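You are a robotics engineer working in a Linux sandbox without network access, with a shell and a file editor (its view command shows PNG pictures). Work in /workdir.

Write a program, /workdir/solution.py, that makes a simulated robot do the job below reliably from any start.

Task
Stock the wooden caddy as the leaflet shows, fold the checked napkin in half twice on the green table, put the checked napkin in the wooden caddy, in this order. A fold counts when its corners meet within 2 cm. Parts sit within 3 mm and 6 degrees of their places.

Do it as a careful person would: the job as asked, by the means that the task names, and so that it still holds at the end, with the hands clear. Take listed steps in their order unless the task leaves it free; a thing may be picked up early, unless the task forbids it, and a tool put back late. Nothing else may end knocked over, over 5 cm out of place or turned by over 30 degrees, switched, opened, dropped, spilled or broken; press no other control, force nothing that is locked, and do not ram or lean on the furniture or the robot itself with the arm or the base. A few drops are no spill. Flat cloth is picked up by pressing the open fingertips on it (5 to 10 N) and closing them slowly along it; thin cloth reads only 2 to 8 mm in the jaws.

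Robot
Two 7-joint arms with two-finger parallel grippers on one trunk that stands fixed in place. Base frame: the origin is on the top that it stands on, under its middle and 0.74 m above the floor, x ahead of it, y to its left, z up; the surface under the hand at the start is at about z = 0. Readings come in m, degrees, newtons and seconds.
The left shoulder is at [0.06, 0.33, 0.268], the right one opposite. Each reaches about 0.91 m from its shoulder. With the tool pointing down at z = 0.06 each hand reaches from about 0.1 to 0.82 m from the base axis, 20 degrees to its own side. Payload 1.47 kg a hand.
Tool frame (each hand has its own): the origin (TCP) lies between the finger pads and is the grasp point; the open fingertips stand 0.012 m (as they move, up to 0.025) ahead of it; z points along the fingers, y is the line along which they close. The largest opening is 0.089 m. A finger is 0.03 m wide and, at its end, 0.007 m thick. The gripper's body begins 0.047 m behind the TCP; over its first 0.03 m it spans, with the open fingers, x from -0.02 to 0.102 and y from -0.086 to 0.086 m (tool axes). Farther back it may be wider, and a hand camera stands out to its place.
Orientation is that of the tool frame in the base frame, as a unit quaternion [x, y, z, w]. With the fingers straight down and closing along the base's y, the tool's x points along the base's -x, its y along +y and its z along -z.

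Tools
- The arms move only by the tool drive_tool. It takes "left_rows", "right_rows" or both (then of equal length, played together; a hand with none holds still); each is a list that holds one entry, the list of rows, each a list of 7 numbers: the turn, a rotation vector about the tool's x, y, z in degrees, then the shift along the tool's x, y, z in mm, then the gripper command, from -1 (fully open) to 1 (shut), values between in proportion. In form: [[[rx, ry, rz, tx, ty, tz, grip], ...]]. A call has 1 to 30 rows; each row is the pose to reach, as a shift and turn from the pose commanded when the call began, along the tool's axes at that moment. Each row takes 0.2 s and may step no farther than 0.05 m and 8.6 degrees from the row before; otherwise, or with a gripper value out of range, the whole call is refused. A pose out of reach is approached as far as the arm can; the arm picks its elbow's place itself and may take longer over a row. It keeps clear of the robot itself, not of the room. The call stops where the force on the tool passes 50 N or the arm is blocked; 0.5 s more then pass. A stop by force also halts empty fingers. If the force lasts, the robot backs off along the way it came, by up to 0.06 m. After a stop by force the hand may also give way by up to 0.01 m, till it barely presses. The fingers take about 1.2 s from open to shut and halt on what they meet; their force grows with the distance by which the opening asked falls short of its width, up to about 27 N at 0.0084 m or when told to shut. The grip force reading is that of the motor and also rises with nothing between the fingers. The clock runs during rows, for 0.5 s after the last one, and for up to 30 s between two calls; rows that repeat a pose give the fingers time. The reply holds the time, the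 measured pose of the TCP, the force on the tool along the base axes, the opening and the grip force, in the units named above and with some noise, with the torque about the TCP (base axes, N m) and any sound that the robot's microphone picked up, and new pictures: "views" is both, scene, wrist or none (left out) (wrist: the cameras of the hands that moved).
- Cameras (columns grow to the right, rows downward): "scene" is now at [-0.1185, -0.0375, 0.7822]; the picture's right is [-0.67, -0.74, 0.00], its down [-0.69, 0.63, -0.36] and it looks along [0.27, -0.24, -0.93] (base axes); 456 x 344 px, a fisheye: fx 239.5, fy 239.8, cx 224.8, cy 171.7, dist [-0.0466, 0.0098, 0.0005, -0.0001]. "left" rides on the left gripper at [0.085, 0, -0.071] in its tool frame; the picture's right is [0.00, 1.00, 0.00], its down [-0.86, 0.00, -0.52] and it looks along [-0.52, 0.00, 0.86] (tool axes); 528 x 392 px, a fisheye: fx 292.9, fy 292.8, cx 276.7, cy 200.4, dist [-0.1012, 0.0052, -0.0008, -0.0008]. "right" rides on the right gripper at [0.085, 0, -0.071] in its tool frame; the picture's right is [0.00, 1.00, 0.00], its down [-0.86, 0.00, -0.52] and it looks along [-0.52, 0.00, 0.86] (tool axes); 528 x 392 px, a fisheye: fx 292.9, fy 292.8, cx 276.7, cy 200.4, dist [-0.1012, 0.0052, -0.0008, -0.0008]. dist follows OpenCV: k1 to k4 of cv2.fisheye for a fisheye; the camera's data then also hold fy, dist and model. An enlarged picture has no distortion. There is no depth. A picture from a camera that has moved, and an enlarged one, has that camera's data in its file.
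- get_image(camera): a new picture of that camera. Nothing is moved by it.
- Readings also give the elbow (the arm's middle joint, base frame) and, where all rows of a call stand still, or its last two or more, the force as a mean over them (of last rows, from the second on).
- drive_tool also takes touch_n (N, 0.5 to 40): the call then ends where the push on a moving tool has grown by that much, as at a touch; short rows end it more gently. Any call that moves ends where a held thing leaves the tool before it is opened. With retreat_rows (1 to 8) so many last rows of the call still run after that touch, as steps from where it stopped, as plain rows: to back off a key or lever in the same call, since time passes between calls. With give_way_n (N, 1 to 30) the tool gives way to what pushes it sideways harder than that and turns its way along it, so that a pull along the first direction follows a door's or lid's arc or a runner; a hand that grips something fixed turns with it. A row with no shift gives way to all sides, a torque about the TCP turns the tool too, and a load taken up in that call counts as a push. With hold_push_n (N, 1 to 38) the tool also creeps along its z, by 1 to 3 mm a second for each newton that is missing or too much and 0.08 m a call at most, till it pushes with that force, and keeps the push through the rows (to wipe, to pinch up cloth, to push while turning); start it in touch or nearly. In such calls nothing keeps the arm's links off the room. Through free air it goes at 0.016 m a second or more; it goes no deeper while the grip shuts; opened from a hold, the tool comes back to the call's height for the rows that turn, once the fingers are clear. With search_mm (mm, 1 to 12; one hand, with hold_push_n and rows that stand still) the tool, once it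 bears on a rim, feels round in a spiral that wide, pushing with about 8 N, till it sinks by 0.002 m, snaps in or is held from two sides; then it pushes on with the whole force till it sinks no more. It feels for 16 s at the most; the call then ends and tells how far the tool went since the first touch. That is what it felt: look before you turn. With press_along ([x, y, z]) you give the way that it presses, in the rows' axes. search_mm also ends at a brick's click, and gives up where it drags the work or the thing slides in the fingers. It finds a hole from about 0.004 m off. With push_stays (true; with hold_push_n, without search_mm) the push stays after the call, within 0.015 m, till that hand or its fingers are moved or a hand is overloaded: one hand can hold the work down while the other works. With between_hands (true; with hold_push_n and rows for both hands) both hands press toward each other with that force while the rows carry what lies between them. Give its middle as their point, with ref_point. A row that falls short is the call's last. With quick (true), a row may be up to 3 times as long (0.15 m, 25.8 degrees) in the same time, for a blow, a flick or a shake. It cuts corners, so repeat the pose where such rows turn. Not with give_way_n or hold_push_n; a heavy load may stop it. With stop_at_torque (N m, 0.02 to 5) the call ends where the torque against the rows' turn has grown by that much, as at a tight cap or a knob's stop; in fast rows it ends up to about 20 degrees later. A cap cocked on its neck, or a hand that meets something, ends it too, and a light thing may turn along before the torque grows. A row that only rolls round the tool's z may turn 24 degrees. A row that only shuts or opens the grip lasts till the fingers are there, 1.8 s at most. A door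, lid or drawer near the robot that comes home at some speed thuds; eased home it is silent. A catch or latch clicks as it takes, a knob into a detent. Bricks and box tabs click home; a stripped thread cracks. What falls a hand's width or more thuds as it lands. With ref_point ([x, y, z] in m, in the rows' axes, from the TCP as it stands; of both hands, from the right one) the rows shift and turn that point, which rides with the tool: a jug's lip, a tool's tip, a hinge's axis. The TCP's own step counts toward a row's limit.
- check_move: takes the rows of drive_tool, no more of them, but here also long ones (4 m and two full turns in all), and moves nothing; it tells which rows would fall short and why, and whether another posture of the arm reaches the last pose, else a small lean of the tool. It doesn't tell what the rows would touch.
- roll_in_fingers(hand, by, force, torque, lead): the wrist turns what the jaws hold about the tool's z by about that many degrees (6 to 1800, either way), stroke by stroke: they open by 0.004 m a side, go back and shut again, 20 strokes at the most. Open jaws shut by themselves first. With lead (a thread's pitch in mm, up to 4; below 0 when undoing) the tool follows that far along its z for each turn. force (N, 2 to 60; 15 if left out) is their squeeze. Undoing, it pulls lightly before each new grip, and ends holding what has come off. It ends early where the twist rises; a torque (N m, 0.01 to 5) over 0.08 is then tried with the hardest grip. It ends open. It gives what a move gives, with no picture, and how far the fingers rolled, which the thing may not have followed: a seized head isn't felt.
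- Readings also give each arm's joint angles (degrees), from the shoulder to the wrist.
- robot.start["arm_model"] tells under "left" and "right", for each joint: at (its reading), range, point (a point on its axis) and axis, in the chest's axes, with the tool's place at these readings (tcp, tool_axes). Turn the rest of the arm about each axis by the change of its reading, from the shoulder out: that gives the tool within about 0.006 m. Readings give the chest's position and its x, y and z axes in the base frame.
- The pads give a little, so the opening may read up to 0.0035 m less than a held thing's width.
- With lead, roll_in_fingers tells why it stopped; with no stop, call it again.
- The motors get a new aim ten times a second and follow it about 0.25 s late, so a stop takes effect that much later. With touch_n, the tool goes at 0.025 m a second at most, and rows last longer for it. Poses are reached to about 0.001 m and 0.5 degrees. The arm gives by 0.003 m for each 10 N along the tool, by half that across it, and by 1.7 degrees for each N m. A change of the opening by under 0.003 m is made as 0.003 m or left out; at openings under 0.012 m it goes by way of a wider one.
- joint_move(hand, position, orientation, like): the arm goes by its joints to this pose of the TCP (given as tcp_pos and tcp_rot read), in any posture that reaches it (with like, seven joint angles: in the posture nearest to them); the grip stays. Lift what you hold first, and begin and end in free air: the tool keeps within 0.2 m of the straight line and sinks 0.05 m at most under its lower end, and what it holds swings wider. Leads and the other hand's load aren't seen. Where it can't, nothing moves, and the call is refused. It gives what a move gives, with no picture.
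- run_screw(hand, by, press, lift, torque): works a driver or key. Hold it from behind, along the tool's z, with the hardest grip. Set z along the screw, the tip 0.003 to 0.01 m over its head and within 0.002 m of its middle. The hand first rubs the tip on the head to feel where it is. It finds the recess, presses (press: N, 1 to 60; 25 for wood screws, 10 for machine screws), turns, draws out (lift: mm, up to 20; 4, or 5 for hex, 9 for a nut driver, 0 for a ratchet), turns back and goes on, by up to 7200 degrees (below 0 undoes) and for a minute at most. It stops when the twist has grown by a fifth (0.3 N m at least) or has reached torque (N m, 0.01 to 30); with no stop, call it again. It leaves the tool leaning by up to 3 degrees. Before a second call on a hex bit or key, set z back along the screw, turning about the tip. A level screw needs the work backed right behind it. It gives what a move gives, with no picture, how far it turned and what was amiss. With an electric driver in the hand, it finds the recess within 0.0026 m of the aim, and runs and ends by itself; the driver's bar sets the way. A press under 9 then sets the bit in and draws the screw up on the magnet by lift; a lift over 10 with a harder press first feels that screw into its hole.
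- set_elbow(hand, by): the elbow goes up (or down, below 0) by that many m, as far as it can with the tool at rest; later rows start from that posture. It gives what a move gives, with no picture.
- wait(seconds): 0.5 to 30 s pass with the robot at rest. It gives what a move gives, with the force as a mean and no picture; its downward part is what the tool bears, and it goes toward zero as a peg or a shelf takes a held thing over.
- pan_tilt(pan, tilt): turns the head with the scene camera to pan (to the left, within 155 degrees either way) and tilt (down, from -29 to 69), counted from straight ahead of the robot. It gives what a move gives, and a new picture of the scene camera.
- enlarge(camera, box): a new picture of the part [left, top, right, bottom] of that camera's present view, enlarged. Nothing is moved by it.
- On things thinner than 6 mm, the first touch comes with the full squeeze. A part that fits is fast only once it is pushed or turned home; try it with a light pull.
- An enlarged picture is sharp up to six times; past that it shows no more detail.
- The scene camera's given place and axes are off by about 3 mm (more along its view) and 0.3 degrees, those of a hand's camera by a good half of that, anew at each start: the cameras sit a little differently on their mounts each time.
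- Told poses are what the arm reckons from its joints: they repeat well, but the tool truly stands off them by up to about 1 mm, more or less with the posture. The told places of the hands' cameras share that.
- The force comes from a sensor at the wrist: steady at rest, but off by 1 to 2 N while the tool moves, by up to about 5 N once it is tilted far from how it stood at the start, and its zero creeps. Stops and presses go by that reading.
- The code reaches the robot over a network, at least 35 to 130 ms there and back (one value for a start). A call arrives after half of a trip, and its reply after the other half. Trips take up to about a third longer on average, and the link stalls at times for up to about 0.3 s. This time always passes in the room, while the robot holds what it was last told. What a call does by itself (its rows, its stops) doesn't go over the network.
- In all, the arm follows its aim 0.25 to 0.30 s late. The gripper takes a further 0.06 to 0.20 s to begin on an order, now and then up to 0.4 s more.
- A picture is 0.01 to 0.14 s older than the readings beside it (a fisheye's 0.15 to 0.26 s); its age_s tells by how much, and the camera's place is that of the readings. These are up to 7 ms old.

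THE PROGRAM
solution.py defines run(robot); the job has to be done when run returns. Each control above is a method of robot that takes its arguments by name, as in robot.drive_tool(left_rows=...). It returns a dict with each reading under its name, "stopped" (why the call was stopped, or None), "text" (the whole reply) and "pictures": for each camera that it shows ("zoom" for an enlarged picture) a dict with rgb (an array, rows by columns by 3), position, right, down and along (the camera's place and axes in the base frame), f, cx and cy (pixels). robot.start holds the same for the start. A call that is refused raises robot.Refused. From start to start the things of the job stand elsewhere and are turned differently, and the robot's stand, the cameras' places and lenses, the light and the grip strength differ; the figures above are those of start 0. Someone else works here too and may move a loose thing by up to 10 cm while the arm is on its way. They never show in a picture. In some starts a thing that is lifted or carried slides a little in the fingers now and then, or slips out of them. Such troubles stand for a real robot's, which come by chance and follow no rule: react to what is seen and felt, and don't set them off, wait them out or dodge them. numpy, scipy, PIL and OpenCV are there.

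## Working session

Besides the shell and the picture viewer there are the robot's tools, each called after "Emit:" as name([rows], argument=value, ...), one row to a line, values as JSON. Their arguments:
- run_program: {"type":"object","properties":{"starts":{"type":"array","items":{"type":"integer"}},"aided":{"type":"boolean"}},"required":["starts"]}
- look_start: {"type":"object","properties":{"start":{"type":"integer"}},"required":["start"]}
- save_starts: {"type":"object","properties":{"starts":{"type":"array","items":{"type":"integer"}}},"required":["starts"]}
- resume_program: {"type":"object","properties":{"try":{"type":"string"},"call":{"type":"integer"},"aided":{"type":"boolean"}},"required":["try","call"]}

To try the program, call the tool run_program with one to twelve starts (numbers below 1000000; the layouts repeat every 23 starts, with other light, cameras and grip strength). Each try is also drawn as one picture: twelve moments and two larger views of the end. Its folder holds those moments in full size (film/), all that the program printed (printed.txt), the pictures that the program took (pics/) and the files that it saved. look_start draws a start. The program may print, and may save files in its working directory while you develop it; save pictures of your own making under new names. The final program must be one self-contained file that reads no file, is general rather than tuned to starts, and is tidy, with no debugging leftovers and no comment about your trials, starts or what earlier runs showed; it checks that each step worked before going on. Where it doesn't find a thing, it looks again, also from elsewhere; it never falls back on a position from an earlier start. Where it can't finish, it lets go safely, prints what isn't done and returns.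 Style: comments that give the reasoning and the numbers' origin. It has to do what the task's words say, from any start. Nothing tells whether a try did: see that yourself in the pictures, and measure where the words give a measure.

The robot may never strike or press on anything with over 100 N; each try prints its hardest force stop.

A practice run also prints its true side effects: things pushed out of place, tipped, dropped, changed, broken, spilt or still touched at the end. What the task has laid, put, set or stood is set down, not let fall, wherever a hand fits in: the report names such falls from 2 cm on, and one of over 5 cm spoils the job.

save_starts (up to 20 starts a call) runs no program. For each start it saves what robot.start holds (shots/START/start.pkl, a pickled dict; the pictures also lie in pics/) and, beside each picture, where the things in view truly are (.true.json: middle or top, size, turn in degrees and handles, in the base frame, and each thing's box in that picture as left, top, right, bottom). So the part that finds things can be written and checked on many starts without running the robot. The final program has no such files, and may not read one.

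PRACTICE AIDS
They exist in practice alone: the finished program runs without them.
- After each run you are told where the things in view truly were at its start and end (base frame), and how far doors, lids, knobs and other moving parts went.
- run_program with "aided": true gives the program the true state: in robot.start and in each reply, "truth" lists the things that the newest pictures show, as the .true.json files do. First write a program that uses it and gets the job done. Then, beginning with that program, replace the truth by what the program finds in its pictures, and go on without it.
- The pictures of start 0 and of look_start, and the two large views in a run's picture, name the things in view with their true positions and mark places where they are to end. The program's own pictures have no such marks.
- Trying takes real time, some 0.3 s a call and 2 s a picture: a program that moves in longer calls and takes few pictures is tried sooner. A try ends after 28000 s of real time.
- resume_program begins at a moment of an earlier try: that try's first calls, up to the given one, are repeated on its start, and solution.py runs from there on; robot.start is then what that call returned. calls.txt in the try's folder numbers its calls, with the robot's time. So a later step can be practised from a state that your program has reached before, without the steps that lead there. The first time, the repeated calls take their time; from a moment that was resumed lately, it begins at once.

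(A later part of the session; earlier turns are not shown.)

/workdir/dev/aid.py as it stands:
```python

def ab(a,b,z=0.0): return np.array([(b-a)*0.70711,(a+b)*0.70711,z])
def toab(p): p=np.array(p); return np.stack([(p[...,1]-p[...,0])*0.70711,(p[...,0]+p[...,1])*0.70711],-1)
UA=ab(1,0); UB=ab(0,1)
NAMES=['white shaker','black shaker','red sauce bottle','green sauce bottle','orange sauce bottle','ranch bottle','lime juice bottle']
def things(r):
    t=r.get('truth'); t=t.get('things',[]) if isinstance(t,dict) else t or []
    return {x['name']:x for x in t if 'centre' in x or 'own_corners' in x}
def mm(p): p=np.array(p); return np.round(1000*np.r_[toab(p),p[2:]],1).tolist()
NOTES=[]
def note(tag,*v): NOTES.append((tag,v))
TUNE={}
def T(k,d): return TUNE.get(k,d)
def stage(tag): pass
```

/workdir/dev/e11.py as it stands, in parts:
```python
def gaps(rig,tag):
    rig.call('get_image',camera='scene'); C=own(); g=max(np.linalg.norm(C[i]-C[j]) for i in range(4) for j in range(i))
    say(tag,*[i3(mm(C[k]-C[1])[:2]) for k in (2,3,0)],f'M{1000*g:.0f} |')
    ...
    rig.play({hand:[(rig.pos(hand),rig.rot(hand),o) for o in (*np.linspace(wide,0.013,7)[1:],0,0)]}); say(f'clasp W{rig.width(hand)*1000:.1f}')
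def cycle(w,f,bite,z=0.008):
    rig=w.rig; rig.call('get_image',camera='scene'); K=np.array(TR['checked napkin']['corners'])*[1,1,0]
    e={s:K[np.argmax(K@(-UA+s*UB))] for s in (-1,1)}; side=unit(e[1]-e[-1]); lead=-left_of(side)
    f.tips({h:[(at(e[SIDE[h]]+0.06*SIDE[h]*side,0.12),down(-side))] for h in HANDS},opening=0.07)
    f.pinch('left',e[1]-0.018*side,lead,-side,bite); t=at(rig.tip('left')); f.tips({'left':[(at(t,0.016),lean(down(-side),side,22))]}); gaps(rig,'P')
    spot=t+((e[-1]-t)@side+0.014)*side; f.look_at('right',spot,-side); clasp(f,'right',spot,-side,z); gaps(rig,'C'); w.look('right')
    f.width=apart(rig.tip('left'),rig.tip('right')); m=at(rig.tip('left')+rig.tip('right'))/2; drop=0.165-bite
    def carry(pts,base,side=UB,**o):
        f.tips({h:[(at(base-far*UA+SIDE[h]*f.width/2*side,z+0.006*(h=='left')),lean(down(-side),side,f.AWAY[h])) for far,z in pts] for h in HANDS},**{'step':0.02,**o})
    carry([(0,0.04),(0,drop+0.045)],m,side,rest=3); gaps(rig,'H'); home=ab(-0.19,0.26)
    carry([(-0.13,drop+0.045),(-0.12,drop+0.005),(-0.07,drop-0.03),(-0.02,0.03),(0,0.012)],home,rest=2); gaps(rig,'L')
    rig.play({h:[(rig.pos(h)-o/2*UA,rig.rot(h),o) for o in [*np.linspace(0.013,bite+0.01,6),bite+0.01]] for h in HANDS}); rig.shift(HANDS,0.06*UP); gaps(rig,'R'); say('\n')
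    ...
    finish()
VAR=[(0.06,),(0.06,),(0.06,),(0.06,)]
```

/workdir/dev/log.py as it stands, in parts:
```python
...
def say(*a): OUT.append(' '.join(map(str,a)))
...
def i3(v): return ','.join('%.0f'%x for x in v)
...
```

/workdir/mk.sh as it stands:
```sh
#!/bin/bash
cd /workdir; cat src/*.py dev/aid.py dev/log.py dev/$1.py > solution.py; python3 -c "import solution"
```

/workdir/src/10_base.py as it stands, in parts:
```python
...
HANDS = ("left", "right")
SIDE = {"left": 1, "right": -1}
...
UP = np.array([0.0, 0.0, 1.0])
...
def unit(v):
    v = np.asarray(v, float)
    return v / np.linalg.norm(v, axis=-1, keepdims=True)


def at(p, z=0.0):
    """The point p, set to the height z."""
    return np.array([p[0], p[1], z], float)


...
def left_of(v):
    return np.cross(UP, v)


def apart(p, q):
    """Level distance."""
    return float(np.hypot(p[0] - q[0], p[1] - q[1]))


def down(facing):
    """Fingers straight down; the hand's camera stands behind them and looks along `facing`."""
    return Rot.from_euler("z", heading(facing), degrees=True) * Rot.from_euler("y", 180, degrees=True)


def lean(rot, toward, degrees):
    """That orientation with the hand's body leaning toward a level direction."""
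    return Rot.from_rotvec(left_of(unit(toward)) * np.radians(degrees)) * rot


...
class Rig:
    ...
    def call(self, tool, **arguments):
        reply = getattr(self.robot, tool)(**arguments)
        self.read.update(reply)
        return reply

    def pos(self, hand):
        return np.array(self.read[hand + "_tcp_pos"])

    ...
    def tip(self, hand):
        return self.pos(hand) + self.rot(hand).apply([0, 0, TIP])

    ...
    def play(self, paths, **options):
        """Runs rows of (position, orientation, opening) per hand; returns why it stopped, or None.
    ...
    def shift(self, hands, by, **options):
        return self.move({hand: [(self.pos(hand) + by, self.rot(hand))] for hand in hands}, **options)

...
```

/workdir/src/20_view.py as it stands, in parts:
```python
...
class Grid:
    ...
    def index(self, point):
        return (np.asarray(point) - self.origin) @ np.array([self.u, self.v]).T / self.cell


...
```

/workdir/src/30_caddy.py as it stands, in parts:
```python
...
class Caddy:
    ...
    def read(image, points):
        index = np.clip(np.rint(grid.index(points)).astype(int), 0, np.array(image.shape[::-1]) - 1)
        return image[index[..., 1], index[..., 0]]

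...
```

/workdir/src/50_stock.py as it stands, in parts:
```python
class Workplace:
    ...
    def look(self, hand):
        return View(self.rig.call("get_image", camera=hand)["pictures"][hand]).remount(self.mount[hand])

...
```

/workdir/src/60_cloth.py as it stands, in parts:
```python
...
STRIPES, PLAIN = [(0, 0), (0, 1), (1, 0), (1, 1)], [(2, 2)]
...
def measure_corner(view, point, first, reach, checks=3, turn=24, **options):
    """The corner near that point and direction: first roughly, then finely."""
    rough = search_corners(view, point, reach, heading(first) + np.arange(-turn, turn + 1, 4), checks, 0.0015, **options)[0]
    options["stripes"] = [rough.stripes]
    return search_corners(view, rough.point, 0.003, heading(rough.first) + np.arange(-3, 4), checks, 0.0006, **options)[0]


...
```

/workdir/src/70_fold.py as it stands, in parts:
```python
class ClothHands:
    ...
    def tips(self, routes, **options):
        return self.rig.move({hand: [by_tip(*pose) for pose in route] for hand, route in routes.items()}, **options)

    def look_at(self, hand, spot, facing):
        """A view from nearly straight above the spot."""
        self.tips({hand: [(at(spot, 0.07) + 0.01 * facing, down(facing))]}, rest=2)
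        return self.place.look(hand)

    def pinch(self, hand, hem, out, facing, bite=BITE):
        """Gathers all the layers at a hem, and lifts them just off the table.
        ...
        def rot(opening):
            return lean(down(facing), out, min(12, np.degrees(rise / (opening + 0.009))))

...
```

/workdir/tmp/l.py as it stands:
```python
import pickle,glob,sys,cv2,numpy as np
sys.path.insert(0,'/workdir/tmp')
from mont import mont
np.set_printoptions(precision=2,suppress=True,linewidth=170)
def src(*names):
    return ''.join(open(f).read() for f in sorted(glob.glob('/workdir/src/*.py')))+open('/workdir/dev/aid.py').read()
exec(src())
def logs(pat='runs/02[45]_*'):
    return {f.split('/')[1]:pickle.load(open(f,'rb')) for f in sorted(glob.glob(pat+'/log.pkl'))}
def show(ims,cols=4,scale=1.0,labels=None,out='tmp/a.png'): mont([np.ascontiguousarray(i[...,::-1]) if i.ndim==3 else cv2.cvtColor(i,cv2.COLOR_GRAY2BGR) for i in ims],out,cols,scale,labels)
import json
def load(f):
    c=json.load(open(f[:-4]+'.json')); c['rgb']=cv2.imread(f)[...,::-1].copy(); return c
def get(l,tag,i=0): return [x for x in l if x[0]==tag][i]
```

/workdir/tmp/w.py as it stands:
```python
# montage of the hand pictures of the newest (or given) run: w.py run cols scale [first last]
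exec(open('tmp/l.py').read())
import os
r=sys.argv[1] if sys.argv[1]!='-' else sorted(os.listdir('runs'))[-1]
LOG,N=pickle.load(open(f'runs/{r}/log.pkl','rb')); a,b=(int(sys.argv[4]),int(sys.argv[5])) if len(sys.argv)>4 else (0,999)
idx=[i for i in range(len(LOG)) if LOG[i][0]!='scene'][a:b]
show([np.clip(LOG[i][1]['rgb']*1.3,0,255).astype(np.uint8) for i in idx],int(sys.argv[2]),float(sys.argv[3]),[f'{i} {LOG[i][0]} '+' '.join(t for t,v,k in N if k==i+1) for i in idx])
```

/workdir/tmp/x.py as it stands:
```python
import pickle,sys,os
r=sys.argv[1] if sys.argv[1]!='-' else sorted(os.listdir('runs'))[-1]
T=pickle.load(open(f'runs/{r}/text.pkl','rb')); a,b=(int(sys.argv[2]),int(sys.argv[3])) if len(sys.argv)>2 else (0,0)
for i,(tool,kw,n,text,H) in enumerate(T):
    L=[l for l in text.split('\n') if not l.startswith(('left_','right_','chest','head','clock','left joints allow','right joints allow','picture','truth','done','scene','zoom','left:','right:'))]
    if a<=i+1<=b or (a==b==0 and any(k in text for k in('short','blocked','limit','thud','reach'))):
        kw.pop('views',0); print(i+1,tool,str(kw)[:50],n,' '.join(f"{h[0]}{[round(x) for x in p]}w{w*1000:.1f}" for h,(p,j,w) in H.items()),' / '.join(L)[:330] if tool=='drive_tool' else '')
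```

View /workdir/tmp/a.png

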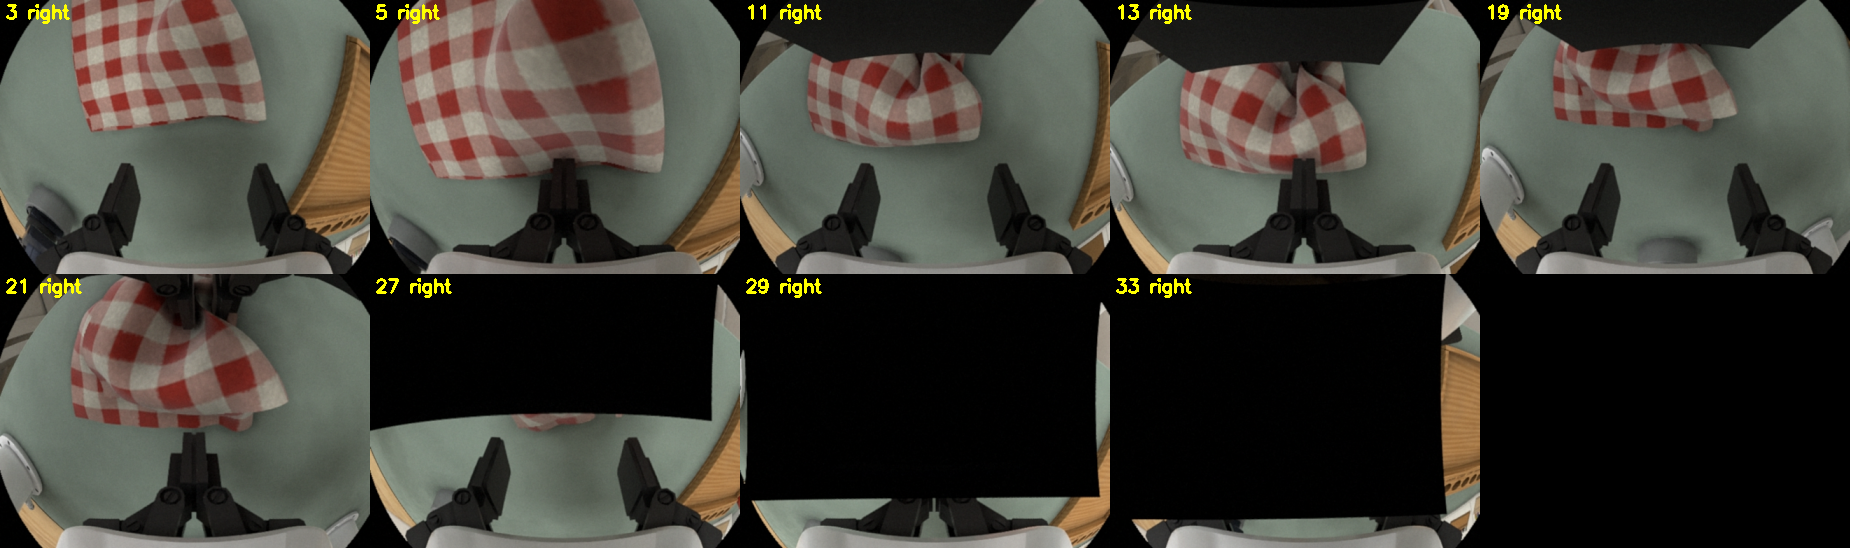

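```bash
cd /workdir; python3 - <<'E'
s=open('dev/e11.py').read()
a=s.index('def cycle'); b=s.index('def run')
s=s[:a]+'''def cycle(w,f,bl,br,high=0.075):
    rig=w.rig; rig.call('get_image',camera='scene'); K=np.array(TR['checked napkin']['corners'])*[1,1,0]
    e={s:K[np.argmax(K@(-UA+s*UB))] for s in (-1,1)}; side=unit(e[1]-e[-1]); lead=-left_of(side); assert apart(e[1],e[-1])>0.14
    f.tips({h:[(at(e[SIDE[h]]+0.06*SIDE[h]*side,0.12),down(-side))] for h in HANDS},opening=0.07)
    f.pinch('left',e[-1]+0.138*side,lead,-side,bl); t=at(rig.tip('left')); f.tips({'left':[(at(t,0.016),lean(down(-side),side,22))]}); gaps(rig,'P')
    v=f.look_at('right',e[-1],-side); c=measure_corner(v,at(e[-1],0.005),side if left_of(side)@lead<0 else -lead,0.03,2,24,stripes=PLAIN); say(i3(mm(c.point-e[-1])[:2]))
    spot=c.point+((t-c.point)@side-0.124)*side
    f.pinch('right',at(spot),lead,-side,br); gaps(rig,'C'); w.look('right')
    m=at(rig.tip('left')+rig.tip('right'))/2; off={h:at(rig.tip(h))-m for h in HANDS}
    def carry(pts,base,**o):
        f.tips({h:[(at(base-far*UA+off[h],z+0.006*(h=='left')),lean(down(-side),side,f.AWAY[h])) for far,z in pts] for h in HANDS},**{'step':0.02,**o})
    carry([(0.005,0.04),(0.02,high)],m,rest=3); gaps(rig,'H'); w.look('right')
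    carry([(0.03,high),(0.06,0.03),(0.075,0.012)],m,rest=2); gaps(rig,'L')
    rig.play({h:[(rig.pos(h)-o/2*UA,rig.rot(h),o) for o in [*np.linspace(0.013,0.07,6),0.07]] for h in HANDS}); rig.shift(HANDS,0.06*UP); gaps(rig,'R'); say('\\n'); w.look('right')
'''+s[b:]
s=s.replace("VAR=[(0.06,),(0.06,),(0.06,),(0.06,)]","VAR=[(0.055,0.065)]")
open('dev/e11.py','w').write(s)
E
./mk.sh e11
```

```text
(no output)
```

Emit:
resume_program(try="runs/049_start44", call=106, aided=true)

```text
start 44: the program ran to its end; ended at 227 s after 29 calls; force stops 0; side effects: none; picture: runs/052_start44/film.png
truly, at the start (base frame, m): white shaker middle [0.717, -0.297, 0.048], turned 135.0 degrees; black shaker middle [0.674, -0.419, 0.048], turned 135.0 degrees; red sauce bottle middle [0.552, -0.462, 0.055], turned 135.0 degrees; green sauce bottle middle [0.729, -0.364, 0.055], turned 135.0 degrees; orange sauce bottle middle [0.607, -0.407, 0.055], turned 135.0 degrees; ranch bottle middle [0.662, -0.352, 0.055], turned 135.0 degrees; lime juice bottle middle [0.619, -0.474, 0.055], turned 135.0 degrees; checked napkin middle [0.194, 0.027, 0.014], its own corners [[0.247, 0.031, 0.001], [0.231, -0.056, 0.004], [0.12, -0.092, 0.001], [0.168, 0.155, 0.001]], 35% lying open; green table top [0.214, -0.26, 0.0], turned 135.0 degrees; wooden caddy top [0.508, -0.227, 0.006], turned 135.0 degrees; table caddy leaflet middle [0.334, -0.637, 0.133], turned 153.0 degrees; wooden caddy middle [0.486, -0.249, 0.015], turned 135.0 degrees; bottle board middle [0.654, -0.4, 0.004], turned 135.0 degrees
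truly, at the end (base frame, m): white shaker middle [0.717, -0.297, 0.048], turned 135.0 degrees; black shaker middle [0.674, -0.419, 0.048], turned 135.0 degrees; red sauce bottle middle [0.552, -0.462, 0.055], turned 135.0 degrees; orange sauce bottle middle [0.607, -0.407, 0.055], turned 135.0 degrees; ranch bottle middle [0.662, -0.352, 0.055], turned 135.0 degrees; lime juice bottle middle [0.619, -0.474, 0.055], turned 135.0 degrees; checked napkin middle [0.374, -0.001, 0.003], its own corners [[0.264, -0.024, 0.002], [0.262, -0.01, 0.001], [0.265, -0.014, 0.001], [0.266, -0.023, 0.003]], 26% lying open; green table top [0.214, -0.26, 0.0], turned 135.0 degrees; wooden caddy top [0.508, -0.227, 0.006], turned 135.0 degrees; wooden caddy middle [0.486, -0.249, 0.015], turned 135.0 degrees; bottle board middle [0.654, -0.4, 0.004], turned 135.0 degrees
0 -10,-1 -4,-3 -1,-5 M10 | 
 lw5.9[-5:2.5] P -10,-1 -4,1 0,-1 M10 | 2,26 rw3.2[-2:2.5] C -9,-1 -8,-1 -3,-4 M9 | H -8,-1 -5,-4 -6,-4 M8 | L -4,-1 -13,-6 -11,-8 M15 | R -5,-1 -12,-6 -11,-8 M14 |
```

```bash
cd /workdir; python3 tmp/w.py - 5 0.7
```

```text
(no output)
```

View /workdir/tmp/a.png

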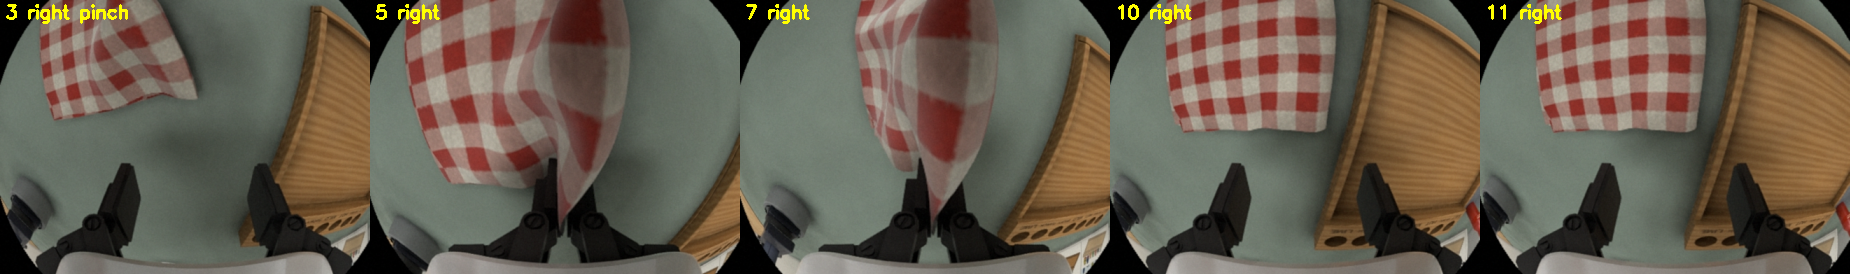

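```bash
cd /workdir; ls runs | tail -3; cat runs/038_start47/printed.txt runs/038_start48/printed.txt runs/036_start44/printed.txt | cut -c1-600; python3 tmp/x.py 038_start48 | cut -c1-260 | head
```

```text
050_start44
051_start44
052_start44
LEANT@21 wall@21 STOP stopped in row 6 (right hand): the arm was blocked (upper arm on somet cr(0.32 0.71) LEANT@27 wall@27 cr(0.20 0.46) LEANT@29 wall@33 cr(0.20 0.44) wall@35 wall@36 cl(0.23 0.52) wall@38 wall@39 short@40 wall@40 wall@41 wall@42 cl(0.23 0.28) wall@44 wall@45 wall@46 wall@47 lw1.6 wall@49 rw2.4 D317 f(0:2,-1 0.40 -2,-4) f(1:0,2 0.28 8,2) 
 fold1@71 3-0 1,8,2 2-1 4,6,5 | t(3:2,-2 0.46) t(1:-0,0 0.47) 
 pressed1@82 3-0 -5,-1,2 2-1 5,6,1 | er(0.14 0,-1) rw8.8 el(0.26 -1,-9) lw2.8 short@101 f(0:67,-49 1.08 28,3) f(3:-0,-1 0.19 2,10) 
 fold2@109 3-0 -112,-35,73 2-1 -79,66,-10 | 
 pressed2@114 3-0 -113,-34,73 2-1 -79,68,-15 | er(0.17 22,-2) rw2.0 el(0.56 -18,32) TOUCH@127 TOUCH@128 TOUCH@129 TOUCH@130 lw2.4/0.7 STOP stopped in row 26 (right hand): the force on the tool passed its limit 
 tray@141 3-0 -128,-43,88 2-1 -105,-30,-25 |
LEANT@21 wall@21 STOP stopped in row 6 (right hand): the arm was blocked (upper arm on somet cr(0.31 0.68) STOP stopped in row 6 (right hand): the arm was blocked (arm near the robot LEANT@27 wall@27 STOP stopped in row 3 (right hand): the arm was blocked (upper arm on somet cr(0.22 0.34) wall@29 wall@30 cl(0.20 0.39) wall@32 wall@33 wall@34 wall@35 lw2.4 wall@37 rw2.0 D315 f(0:3,-3 0.41 -20,-7) f(1:0,2 0.25 -12,28) 
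 fold1@59 3-0 4,8,5 2-1 16,32,1 | t(3:-2,-3 0.43) t(1:8,12 0.37) 
 pressed1@70 3-0 6,3,0 2-1 18,38,1 | er(0.13 -2,-5) rw2.0/0.6 el(0.32 6,-29) lw0.0/0.0 f(1:41,83 0.70 4,27) f(3:64,-5 1.68 17,-18) 
 fold2@96 3-0 -84,-74,57 2-1 -42,20,-6 | 
 pressed2@101 3-0 -83,-74,57 2-1 -40,15,-6 | er(0.57 -8,6) rw8.4 el(2.43 41,-10) TOUCH@115 TOUCH@116 lw0.0 short@120 
 tray@127 3-0 -127,-69,-4 2-1 -38,49,-16 |
STOP stopped (right hand): the arm was blocked; the commanded pose is now t cr(0.28 0.58) cr(0.25 0.35) cl(0.22 0.49) cl(0.24 0.27) lw2.1 rw2.4 D316 f(0:4,-2 0.37 -1,-7) f(1:2,2 0.28 7,3) 
 fold1@65 3-0 0,8,1 2-1 4,6,5 | t(0:2,-1 0.48) t(1:6,-1 0.81) 
 pressed1@76 3-0 2,5,2 2-1 4,6,3 | er(0.18 -2,-0) rw4.6 el(0.19 -7,-15) lw2.4 f(0:159,10 0.59 -11,4) f(0:1,4 0.41 -19,-3) 
 fold2@103 2-1 -7,7,6 3-1 -6,13,-1 0-1 0,18,0 MAX 18 | 
 pressed2@108 2-1 -21,17,0 3-1 -18,10,-2 0-1 -12,18,-1 MAX 27 | er(0.19 -4,-3) rw13.3 el(0.15 -4,-3) lw13.6 
 tray@132 3-0 -104,-26,0 2-1 -83,-47,20 |
21 drive_tool {} [6] l[-43, 466, 240]w88.9 r[-110, 47, 121]w88.9 the right upper arm leant on something, up to 194 N / hardest press of base, trunk or arm so far: 193 N / stops so far: 1 / stopped in row 6 (right hand): the arm was blocked (upper arm on someth
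25 drive_tool {'hold_push_n': 3} [6] l[-43, 466, 240]w88.9 r[-131, 17, 28]w13.6 hardest press of base, trunk or arm so far: 193 N / stops so far: 2 / stopped in row 6 (right hand): the arm was blocked (arm near the robot's body); the commanded pose is now the 
27 drive_tool {} [4] l[-43, 466, 240]w88.9 r[-111, -3, 105]w13.6 the right upper arm leant on something, up to 66 N / hardest press of base, trunk or arm so far: 193 N / stops so far: 3 / stopped in row 3 (right hand): the arm was blocked (upper arm on somethi
103 set_elbow {'hand': 'right', 'by': 0.3} [] l[27, 267, 165]w46.0 r[-284, 302, 74]w12.3 
119 set_elbow {'hand': 'right', 'by': 0.3} [] l[-68, 245, 33]w0.0 r[-262, 216, 34]w5.9 
120 drive_tool {} [30, 30] l[-381, 356, 217]w0.0 r[-565, 352, 214]w4.8 right hand out of reach, approached as far as the arm can: row 29 (row 29: the arm is stretched; short by 0.012 m and 0.0 degrees) / hardest press of base, trunk or arm so far: 193 N / stop
```

```bash
cd /workdir && wc -l src/*.py dev/*.py && cat mk.sh && cat src/10_base.py
```

```text
   163 src/10_base.py
   108 src/20_view.py
   108 src/30_caddy.py
   135 src/40_bottles.py
   201 src/50_stock.py
   107 src/60_cloth.py
   264 src/70_fold.py
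    14 dev/aid.py
    33 dev/e1.py
    50 dev/e10.py
    30 dev/e11.py
    42 dev/e2.py
    23 dev/e3.py
     6 dev/e4.py
    11 dev/e5.py
    35 dev/e6.py
     6 dev/e7.py
    46 dev/e8.py
    27 dev/e9.py
   488 dev/lib0.py
    51 dev/log.py
    34 dev/x.py
  1982 total
#!/bin/bash
cd /workdir; cat src/*.py dev/aid.py dev/log.py dev/$1.py > solution.py; python3 -c "import solution"
from itertools import chain

import cv2
import numpy as np
from scipy.optimize import least_squares
from scipy.spatial.transform import Rotation as Rot

# ---------------------------------------------------------------------------
# The robot (figures from its data sheet unless said otherwise)
# ---------------------------------------------------------------------------
HANDS = ("left", "right")
SIDE = {"left": 1, "right": -1}
SHOULDER = {"left": np.array([0.06, 0.33, 0.0]), "right": np.array([0.06, -0.33, 0.0])}
UP = np.array([0.0, 0.0, 1.0])
FULL_OPEN = 0.089
TIP = 0.025            # nearly shut fingertips stand this far ahead of the TCP
ROW_TURN = 7.5         # degrees a row, under the limit of 8.6


class Trouble(Exception):
    """A step can't be finished; the text says what is wrong."""


def unit(v):
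    v = np.asarray(v, float)
    return v / np.linalg.norm(v, axis=-1, keepdims=True)


def at(p, z=0.0):
    """The point p, set to the height z."""
    return np.array([p[0], p[1], z], float)


def way(degrees):
    """Level unit vector with that heading."""
    return np.array([np.cos(np.radians(degrees)), np.sin(np.radians(degrees)), 0.0])


def heading(v):
    return np.degrees(np.arctan2(v[1], v[0]))


def wrap(degrees):
    return (degrees + 180) % 360 - 180


def left_of(v):
    return np.cross(UP, v)


def apart(p, q):
    """Level distance."""
    return float(np.hypot(p[0] - q[0], p[1] - q[1]))


def down(facing):
    """Fingers straight down; the hand's camera stands behind them and looks along `facing`."""
    return Rot.from_euler("z", heading(facing), degrees=True) * Rot.from_euler("y", 180, degrees=True)


def lean(rot, toward, degrees):
    """That orientation with the hand's body leaning toward a level direction."""
    return Rot.from_rotvec(left_of(unit(toward)) * np.radians(degrees)) * rot


def by_tip(point, rot):
    """Pose of the TCP that puts the fingertips at that point."""
    return np.asarray(point, float) - rot.apply([0, 0, TIP]), rot


class Rig:
    """Moves the arms through poses given in the base frame and keeps the newest readings."""

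    def __init__(self, robot):
        self.robot = robot
        self.read = dict(robot.start)
        self.opening = {hand: FULL_OPEN for hand in HANDS}     # as last commanded

    def call(self, tool, **arguments):
        reply = getattr(self.robot, tool)(**arguments)
        self.read.update(reply)
        return reply

    def pos(self, hand):
        return np.array(self.read[hand + "_tcp_pos"])

    def rot(self, hand):
        return Rot.from_quat(self.read[hand + "_tcp_rot"])

    def tip(self, hand):
        return self.pos(hand) + self.rot(hand).apply([0, 0, TIP])

    def facing(self, hand):
        return unit(at(self.rot(hand).apply([-1, 0, 0])))

    def width(self, hand):
        return self.read[hand + "_gripper_width"]

    def force(self, hand):
        return np.array(self.read[hand + "_force"])

    def torque(self, hand):
        return np.array(self.read[hand + "_wrist_torque"])

    def play(self, paths, **options):
        """Runs rows of (position, orientation, opening) per hand; returns why it stopped, or None.

        Rows count from the commanded pose. Taking the measured pose for it makes
        each call take out the following error that the one before left."""
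        count = max(map(len, paths.values()))
        base = {hand: (self.pos(hand), self.rot(hand)) for hand in paths}
        for first in range(0, count, 30):
            rows = {}
            for hand, path in paths.items():
                part = (path + path[-1:] * (count - len(path)))[first:first + 30]
                origin, back = base[hand][0], base[hand][1].inv()
                rows[hand + "_rows"] = [[np.r_[(back * rot).as_rotvec(degrees=True), 1000 * back.apply(pos - origin),
                                               1 - 2 * opening / FULL_OPEN].tolist() for pos, rot, opening in part]]
                base[hand], self.opening[hand] = part[-1][:2], part[-1][2]
            stopped = self.call("drive_tool", views="none", **rows, **options)["stopped"]
            if stopped:
                return stopped
        return None

    def move(self, routes, step=0.04, opening=None, rest=0, **options):
        """Takes the hands in step along straight lines through their lists of (position, orientation)."""
        paths = {hand: [] for hand in routes}
        now = {hand: (self.pos(hand), self.rot(hand)) for hand in routes}
        for goals in zip(*routes.values()):
            legs = {hand: (pos - now[hand][0], (now[hand][1].inv() * rot).as_rotvec())
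                    for hand, (pos, rot) in zip(routes, goals)}
            count = max(int(max(np.linalg.norm(shift) / step, np.degrees(np.linalg.norm(turn)) / ROW_TURN)) + 1
                        for shift, turn in legs.values())
            for hand, (shift, turn) in legs.items():
                paths[hand] += [(now[hand][0] + shift * part, now[hand][1] * Rot.from_rotvec(turn * part),
                                 self.opening[hand] if opening is None else opening)
                                for part in np.arange(1, count + 1) / count]
            now = dict(zip(routes, goals))
        return self.play({hand: path + path[-1:] * rest for hand, path in paths.items()}, **options)

    def go(self, hand, pos, rot=None, **options):
        return self.move({hand: [(pos, self.rot(hand) if rot is None else rot)]}, **options)

    def shift(self, hands, by, **options):
        return self.move({hand: [(self.pos(hand) + by, self.rot(hand))] for hand in hands}, **options)

    def stay(self, hand, rows=1, opening=None, **options):
        opening = self.opening[hand] if opening is None else opening
        return self.play({hand: [(self.pos(hand), self.rot(hand), opening)] * rows}, **options)

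    @staticmethod
    def wrist_angle(hand, pos, facing):
        """The last joint's angle with the tool down and the elbow straight above the arm's line."""
        return wrap(SIDE[hand] * (heading(facing) - heading(pos - SHOULDER[hand]) - 180))

    def swing(self, hand, pos, facing, aside=0):
        """A move by the joints into the elbow-up posture, which unwinds the wrist if need be.

        Straight moves let the elbow drift, at last into a joint's end. `aside` turns it outward, in degrees."""
        like = [aside - SIDE[hand] * heading(pos - SHOULDER[hand]), 10, -aside, 110, 0, 60,
                self.wrist_angle(hand, pos, facing)]
        return self.call("joint_move", hand=hand, position=pos.tolist(), like=[float(a) for a in like],
                         orientation=down(facing).as_quat().tolist())["stopped"]
```

```bash
cd /workdir && cat src/20_view.py src/30_caddy.py
```

```text
# ---------------------------------------------------------------------------
# Pictures
# ---------------------------------------------------------------------------
class View:
    """A picture with its camera's place and lens."""

    def __init__(self, picture):
        self.lens = picture
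        self.eye = np.array(picture["position"], float)
        self.axes = np.array([picture[key] for key in ("right", "down", "along")], float)
        # Tone = (log red/green, log blue/green, log brightness). Light and colour cast only
        # add to it, so tones are told as differences from the green table's.
        self.rgb = cv2.GaussianBlur(np.asarray(picture["rgb"], np.float32), (0, 0), 0.7)
        log = np.log(self.rgb + 4)
        self.tone = np.dstack([log[..., 0] - log[..., 1], log[..., 2] - log[..., 1], log.max(2)])
        # The table is the greenest of the dull surfaces and fills over a tenth of any picture.
        tones = cv2.resize(self.tone, None, fx=1 / 6, fy=1 / 6, interpolation=cv2.INTER_AREA).reshape(-1, 3)
        dull = tones[(np.abs(tones[:, :2]).max(1) < 0.3) & (tones[:, 2] > np.log(25))]
        if len(dull):
            self.tone -= np.median(dull[np.argsort(dull[:, 0] + 0.3 * dull[:, 1])[:len(tones) // 8]], 0)

    def pixels(self, points, mount=None):
        """Where points show; mount is a trial error of the camera (shift, turn) in its own axes."""
        seen = (np.asarray(points) - self.eye) @ self.axes.T
        if mount is not None:
            seen = Rot.from_rotvec(mount[3:]).inv().apply(seen - mount[:3])
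        x, y, z = np.moveaxis(seen, -1, 0)
        lens = self.lens
        if lens.get("model") == "fisheye":
            radius = np.hypot(x, y) + 1e-9
            angle = np.arctan2(radius, z)
            scale = angle * np.polyval([*lens["dist"][::-1], 1], angle ** 2) / radius
        else:
            scale = 1 / np.maximum(z, 1e-6)
        return np.stack([lens["cx"] + lens["f"] * x * scale, lens["cy"] + lens.get("fy", lens["f"]) * y * scale], -1)

    def remount(self, mount):
        self.eye = self.eye + mount[:3] @ self.axes
        self.axes = Rot.from_rotvec(mount[3:]).inv().as_matrix() @ self.axes
        return self

    def sample(self, points, image=None):
        """The tones (or that image's values) at those points, NaN outside the picture."""
        image = self.tone if image is None else image
        uv = self.pixels(points).astype(np.float32)
        flat = uv.reshape(-1, 2)
        padded = np.pad(flat, ((0, -len(flat) % 1024), (0, 0))).reshape(-1, 1024, 2)   # remap wants a short side
        values = cv2.remap(image, padded, None, cv2.INTER_LINEAR, borderValue=(np.nan,) * 4)
        return values.reshape(-1, *image.shape[2:])[:len(flat)].reshape(*uv.shape[:-1], *image.shape[2:])


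class Grid:
    """Square cells on a level plane; columns run along `axis`, rows to its left."""

    def __init__(self, middle, half, cell, axis=(1.0, 0.0, 0.0)):
        self.cell, self.u = cell, np.array(axis, float)
        self.v = left_of(self.u)
        columns, rows = (np.broadcast_to(half, 2) / cell).astype(int)
        self.origin = np.asarray(middle) - cell * (columns * self.u + rows * self.v)
        self.points = self.point(np.stack(np.meshgrid(np.arange(2 * columns + 1), np.arange(2 * rows + 1)), -1))

    def point(self, index):
        """Base-frame point of (column, row)."""
        return self.origin + self.cell * np.asarray(index) @ np.array([self.u, self.v])

    def index(self, point):
        return (np.asarray(point) - self.origin) @ np.array([self.u, self.v]).T / self.cell


def across(view, points, tangents):
    """Unit normals of an outline as the camera sees it: square to the line of sight and the outline."""
    return unit(np.cross(tangents, points - view.eye))


def edge_profiles(view, points, normals, reach, contrast):
    """How strong an edge lies at each offset along the normals; `contrast` rates a step in tone.

    The step is taken over 3 pixels, about the blur of these cameras."""
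    half = 1.5 * np.linalg.norm(points.mean(0) - view.eye) / view.lens["f"]
    offsets = np.arange(-reach, reach + 1e-9, half / 4)
    line = points[:, None] + offsets[:, None] * normals[:, None]
    inner, outer = (view.sample(line + side * half * normals[:, None]) for side in (-1, 1))
    return offsets, np.nan_to_num(contrast(outer - inner))


def best_shift(outlines, shifts):
    """Of the trial shifts, the one that lays the outlines (profiles, normals) on the most edges; and its score."""
    scores = np.mean([np.mean([np.interp(shifts @ normal, offsets, row, 0, 0) for normal, row in zip(normals, rows)], 0)
                      for (offsets, rows), normals in outlines], 0)
    return shifts[np.argmax(scores)], scores.max()


def lattice(*steps):
    """All sums of one vector from each of the lists."""
    total = np.zeros((1, 3))
    for vectors in steps:
        total = (total[:, None] + np.asarray(vectors)).reshape(-1, 3)
    return total


def span(axis, reach, count):
    return np.linspace(-reach, reach, count)[:, None] * np.asarray(axis, float)


def level_shifts(reach, count):
    return lattice(span([1, 0, 0], reach, count), span([0, 1, 0], reach, count))


# ---------------------------------------------------------------------------
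# The caddy: a row of seven holes in a block, and a tray beside it (measured on the thing)
# ---------------------------------------------------------------------------
HOLES, PITCH, HOLE_RADIUS = 7, 0.040, 0.016
BLOCK_TOP, HOLE_FLOOR = 0.030, 0.008
TRAY_FROM_ROW = 0.161                       # middle of the tray's floor from the row of holes
TRAY_SIZE, TRAY_FLOOR = (0.270, 0.232), 0.006
WOOD = np.array([0.36, -0.29])              # its colour, as a tone


class Caddy:
    """Pose of the caddy: `middle` of the row of holes, and `along` the row from the first hole to the last.

    Seen from the tray, the first hole is on the left; so the tray lies to the right of `along`."""

    def __init__(self, middle, along):
        self.middle, self.along = at(middle, BLOCK_TOP), unit(at(along))
        self.front = -left_of(self.along)
        self.tray = at(self.middle + TRAY_FROM_ROW * self.front, TRAY_FLOOR)

    def hole(self, number):
        return self.middle + (number - (HOLES - 1) / 2) * PITCH * self.along

    def fitted(self, centres):
        """The pose that fits the measured holes {number: centre}; fewer than three leave its turn as it is."""
        numbers, points = np.array(list(centres)), np.array(list(centres.values()))
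        along = self.along if len(centres) < 3 else unit((numbers - numbers.mean()) @ points)
        return Caddy(points.mean(0) - (numbers.mean() - (HOLES - 1) / 2) * PITCH * along, along)


def woodness(tones):
    return np.exp(-np.sum((tones[..., :2] - WOOD) ** 2, -1) / 0.22 ** 2)


def search_caddy(view, grid, first=0, roughly=None):
    """Looks over the grid for the row of holes that are still empty, from number `first` on.

    A hole is a dark disc ringed by wood. `roughly` is the row's direction to within 60 degrees."""
    tones = view.sample(grid.points)
    wood = np.nan_to_num(woodness(tones)).astype(np.float32)
    light = np.nan_to_num(tones[..., 2], nan=-1)
    count = int(0.022 / grid.cell)
    radius = grid.cell * np.hypot(*np.mgrid[-count:count + 1, -count:count + 1])

    def mean(image, inner, outer):
        kernel = ((radius >= inner) & (radius < outer)).astype(np.float32)
        return cv2.filter2D(image, -1, kernel / kernel.sum())

    dark = np.clip((mean(light, 0.017, 0.022) - mean(light, 0, 0.014)) * mean(wood, 0.017, 0.022), 0, 0.5)
    dark = dark + 1e-3 * cv2.GaussianBlur(dark, (0, 0), 3)          # no ties on the clipped tops
    peaks = np.argwhere((dark == cv2.dilate(dark, np.ones((9, 9)))) & (dark > 0.12))[:, ::-1]

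    def read(image, points):
        index = np.clip(np.rint(grid.index(points)).astype(int), 0, np.array(image.shape[::-1]) - 1)
        return image[index[..., 1], index[..., 0]]

    best, found = 0.1, None
    turns = range(0, 360) if roughly is None else heading(roughly) + np.array(sorted(range(-60, 61), key=abs))
    for peak in grid.point(peaks):
        for along in map(way, turns):
            caddy = Caddy(peak + ((HOLES - 1) / 2 - first) * PITCH * along, along)
            darkness = read(dark, caddy.hole(np.arange(first, HOLES)[:, None]))
            # The weakest hole counts most: a row taken one hole off has one on bare wood.
            score = min(darkness.min() * 2, darkness.mean())
            if score > best and read(wood, caddy.tray + span(along, 0.1, 9)).mean() > 0.3:
                best, found = score, caddy
    return found


def measure_holes(view, caddy, first=0):
    """Centres {number: point} of the empty holes that show clearly within half a pitch of where they should be."""
    radial = np.array([way(angle) for angle in np.arange(0, 360, 7.5)])

    def snap(centres, reach):
        outlines = []
        for centre in centres:
            rim = centre + HOLE_RADIUS * radial
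            normals = across(view, rim, -left_of(radial))
            outlines.append((edge_profiles(view, rim, normals, 1.5 * reach, lambda step: np.tanh(step[..., 2] / 0.6)),
                             normals))
        return best_shift(outlines, level_shifts(reach, 39))

    # Only steep views count: a slanting one turns an error in height into a level one.
    steep = [n for n in range(first, HOLES) if unit(view.eye - caddy.hole(n))[2] > 0.75]
    common = snap([caddy.hole(n) for n in steep], 0.019)[0] if steep else 0
    centres = {}
    for number in steep:
        centre = caddy.hole(number) + common
        shift, strength = snap([centre], 0.003)
        if strength > 0.35 and not np.isnan(view.sample(centre + shift + 1.2 * HOLE_RADIUS * radial)).any():
            centres[number] = centre + shift
    return centres


def fit_mount(sightings, caddy):
    """The hand camera's error on its mount, from the holes seen with the hand facing opposite ways.

    sightings: (view, centres). The error turns with the hand and the caddy doesn't, which parts them."""
    def misfit(guess):
        mount, trial = guess[:6], Caddy(caddy.middle + [*guess[6:8], 0], way(heading(caddy.along) + guess[8]))
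        pixels = [view.pixels([trial.hole(n) for n in centres], mount) - view.pixels(list(centres.values()))
                  for view, centres in sightings]
        # Weights: 0.3 px for a hole; the data sheet's 2 mm and 0.2 degrees for the mount.
        return np.r_[np.concatenate(pixels).ravel() / 0.3, mount[:3] / 0.002, mount[3:] / np.radians(0.2)]

    return least_squares(misfit, np.zeros(9), x_scale=[0.001] * 8 + [0.1]).x[:6]
```

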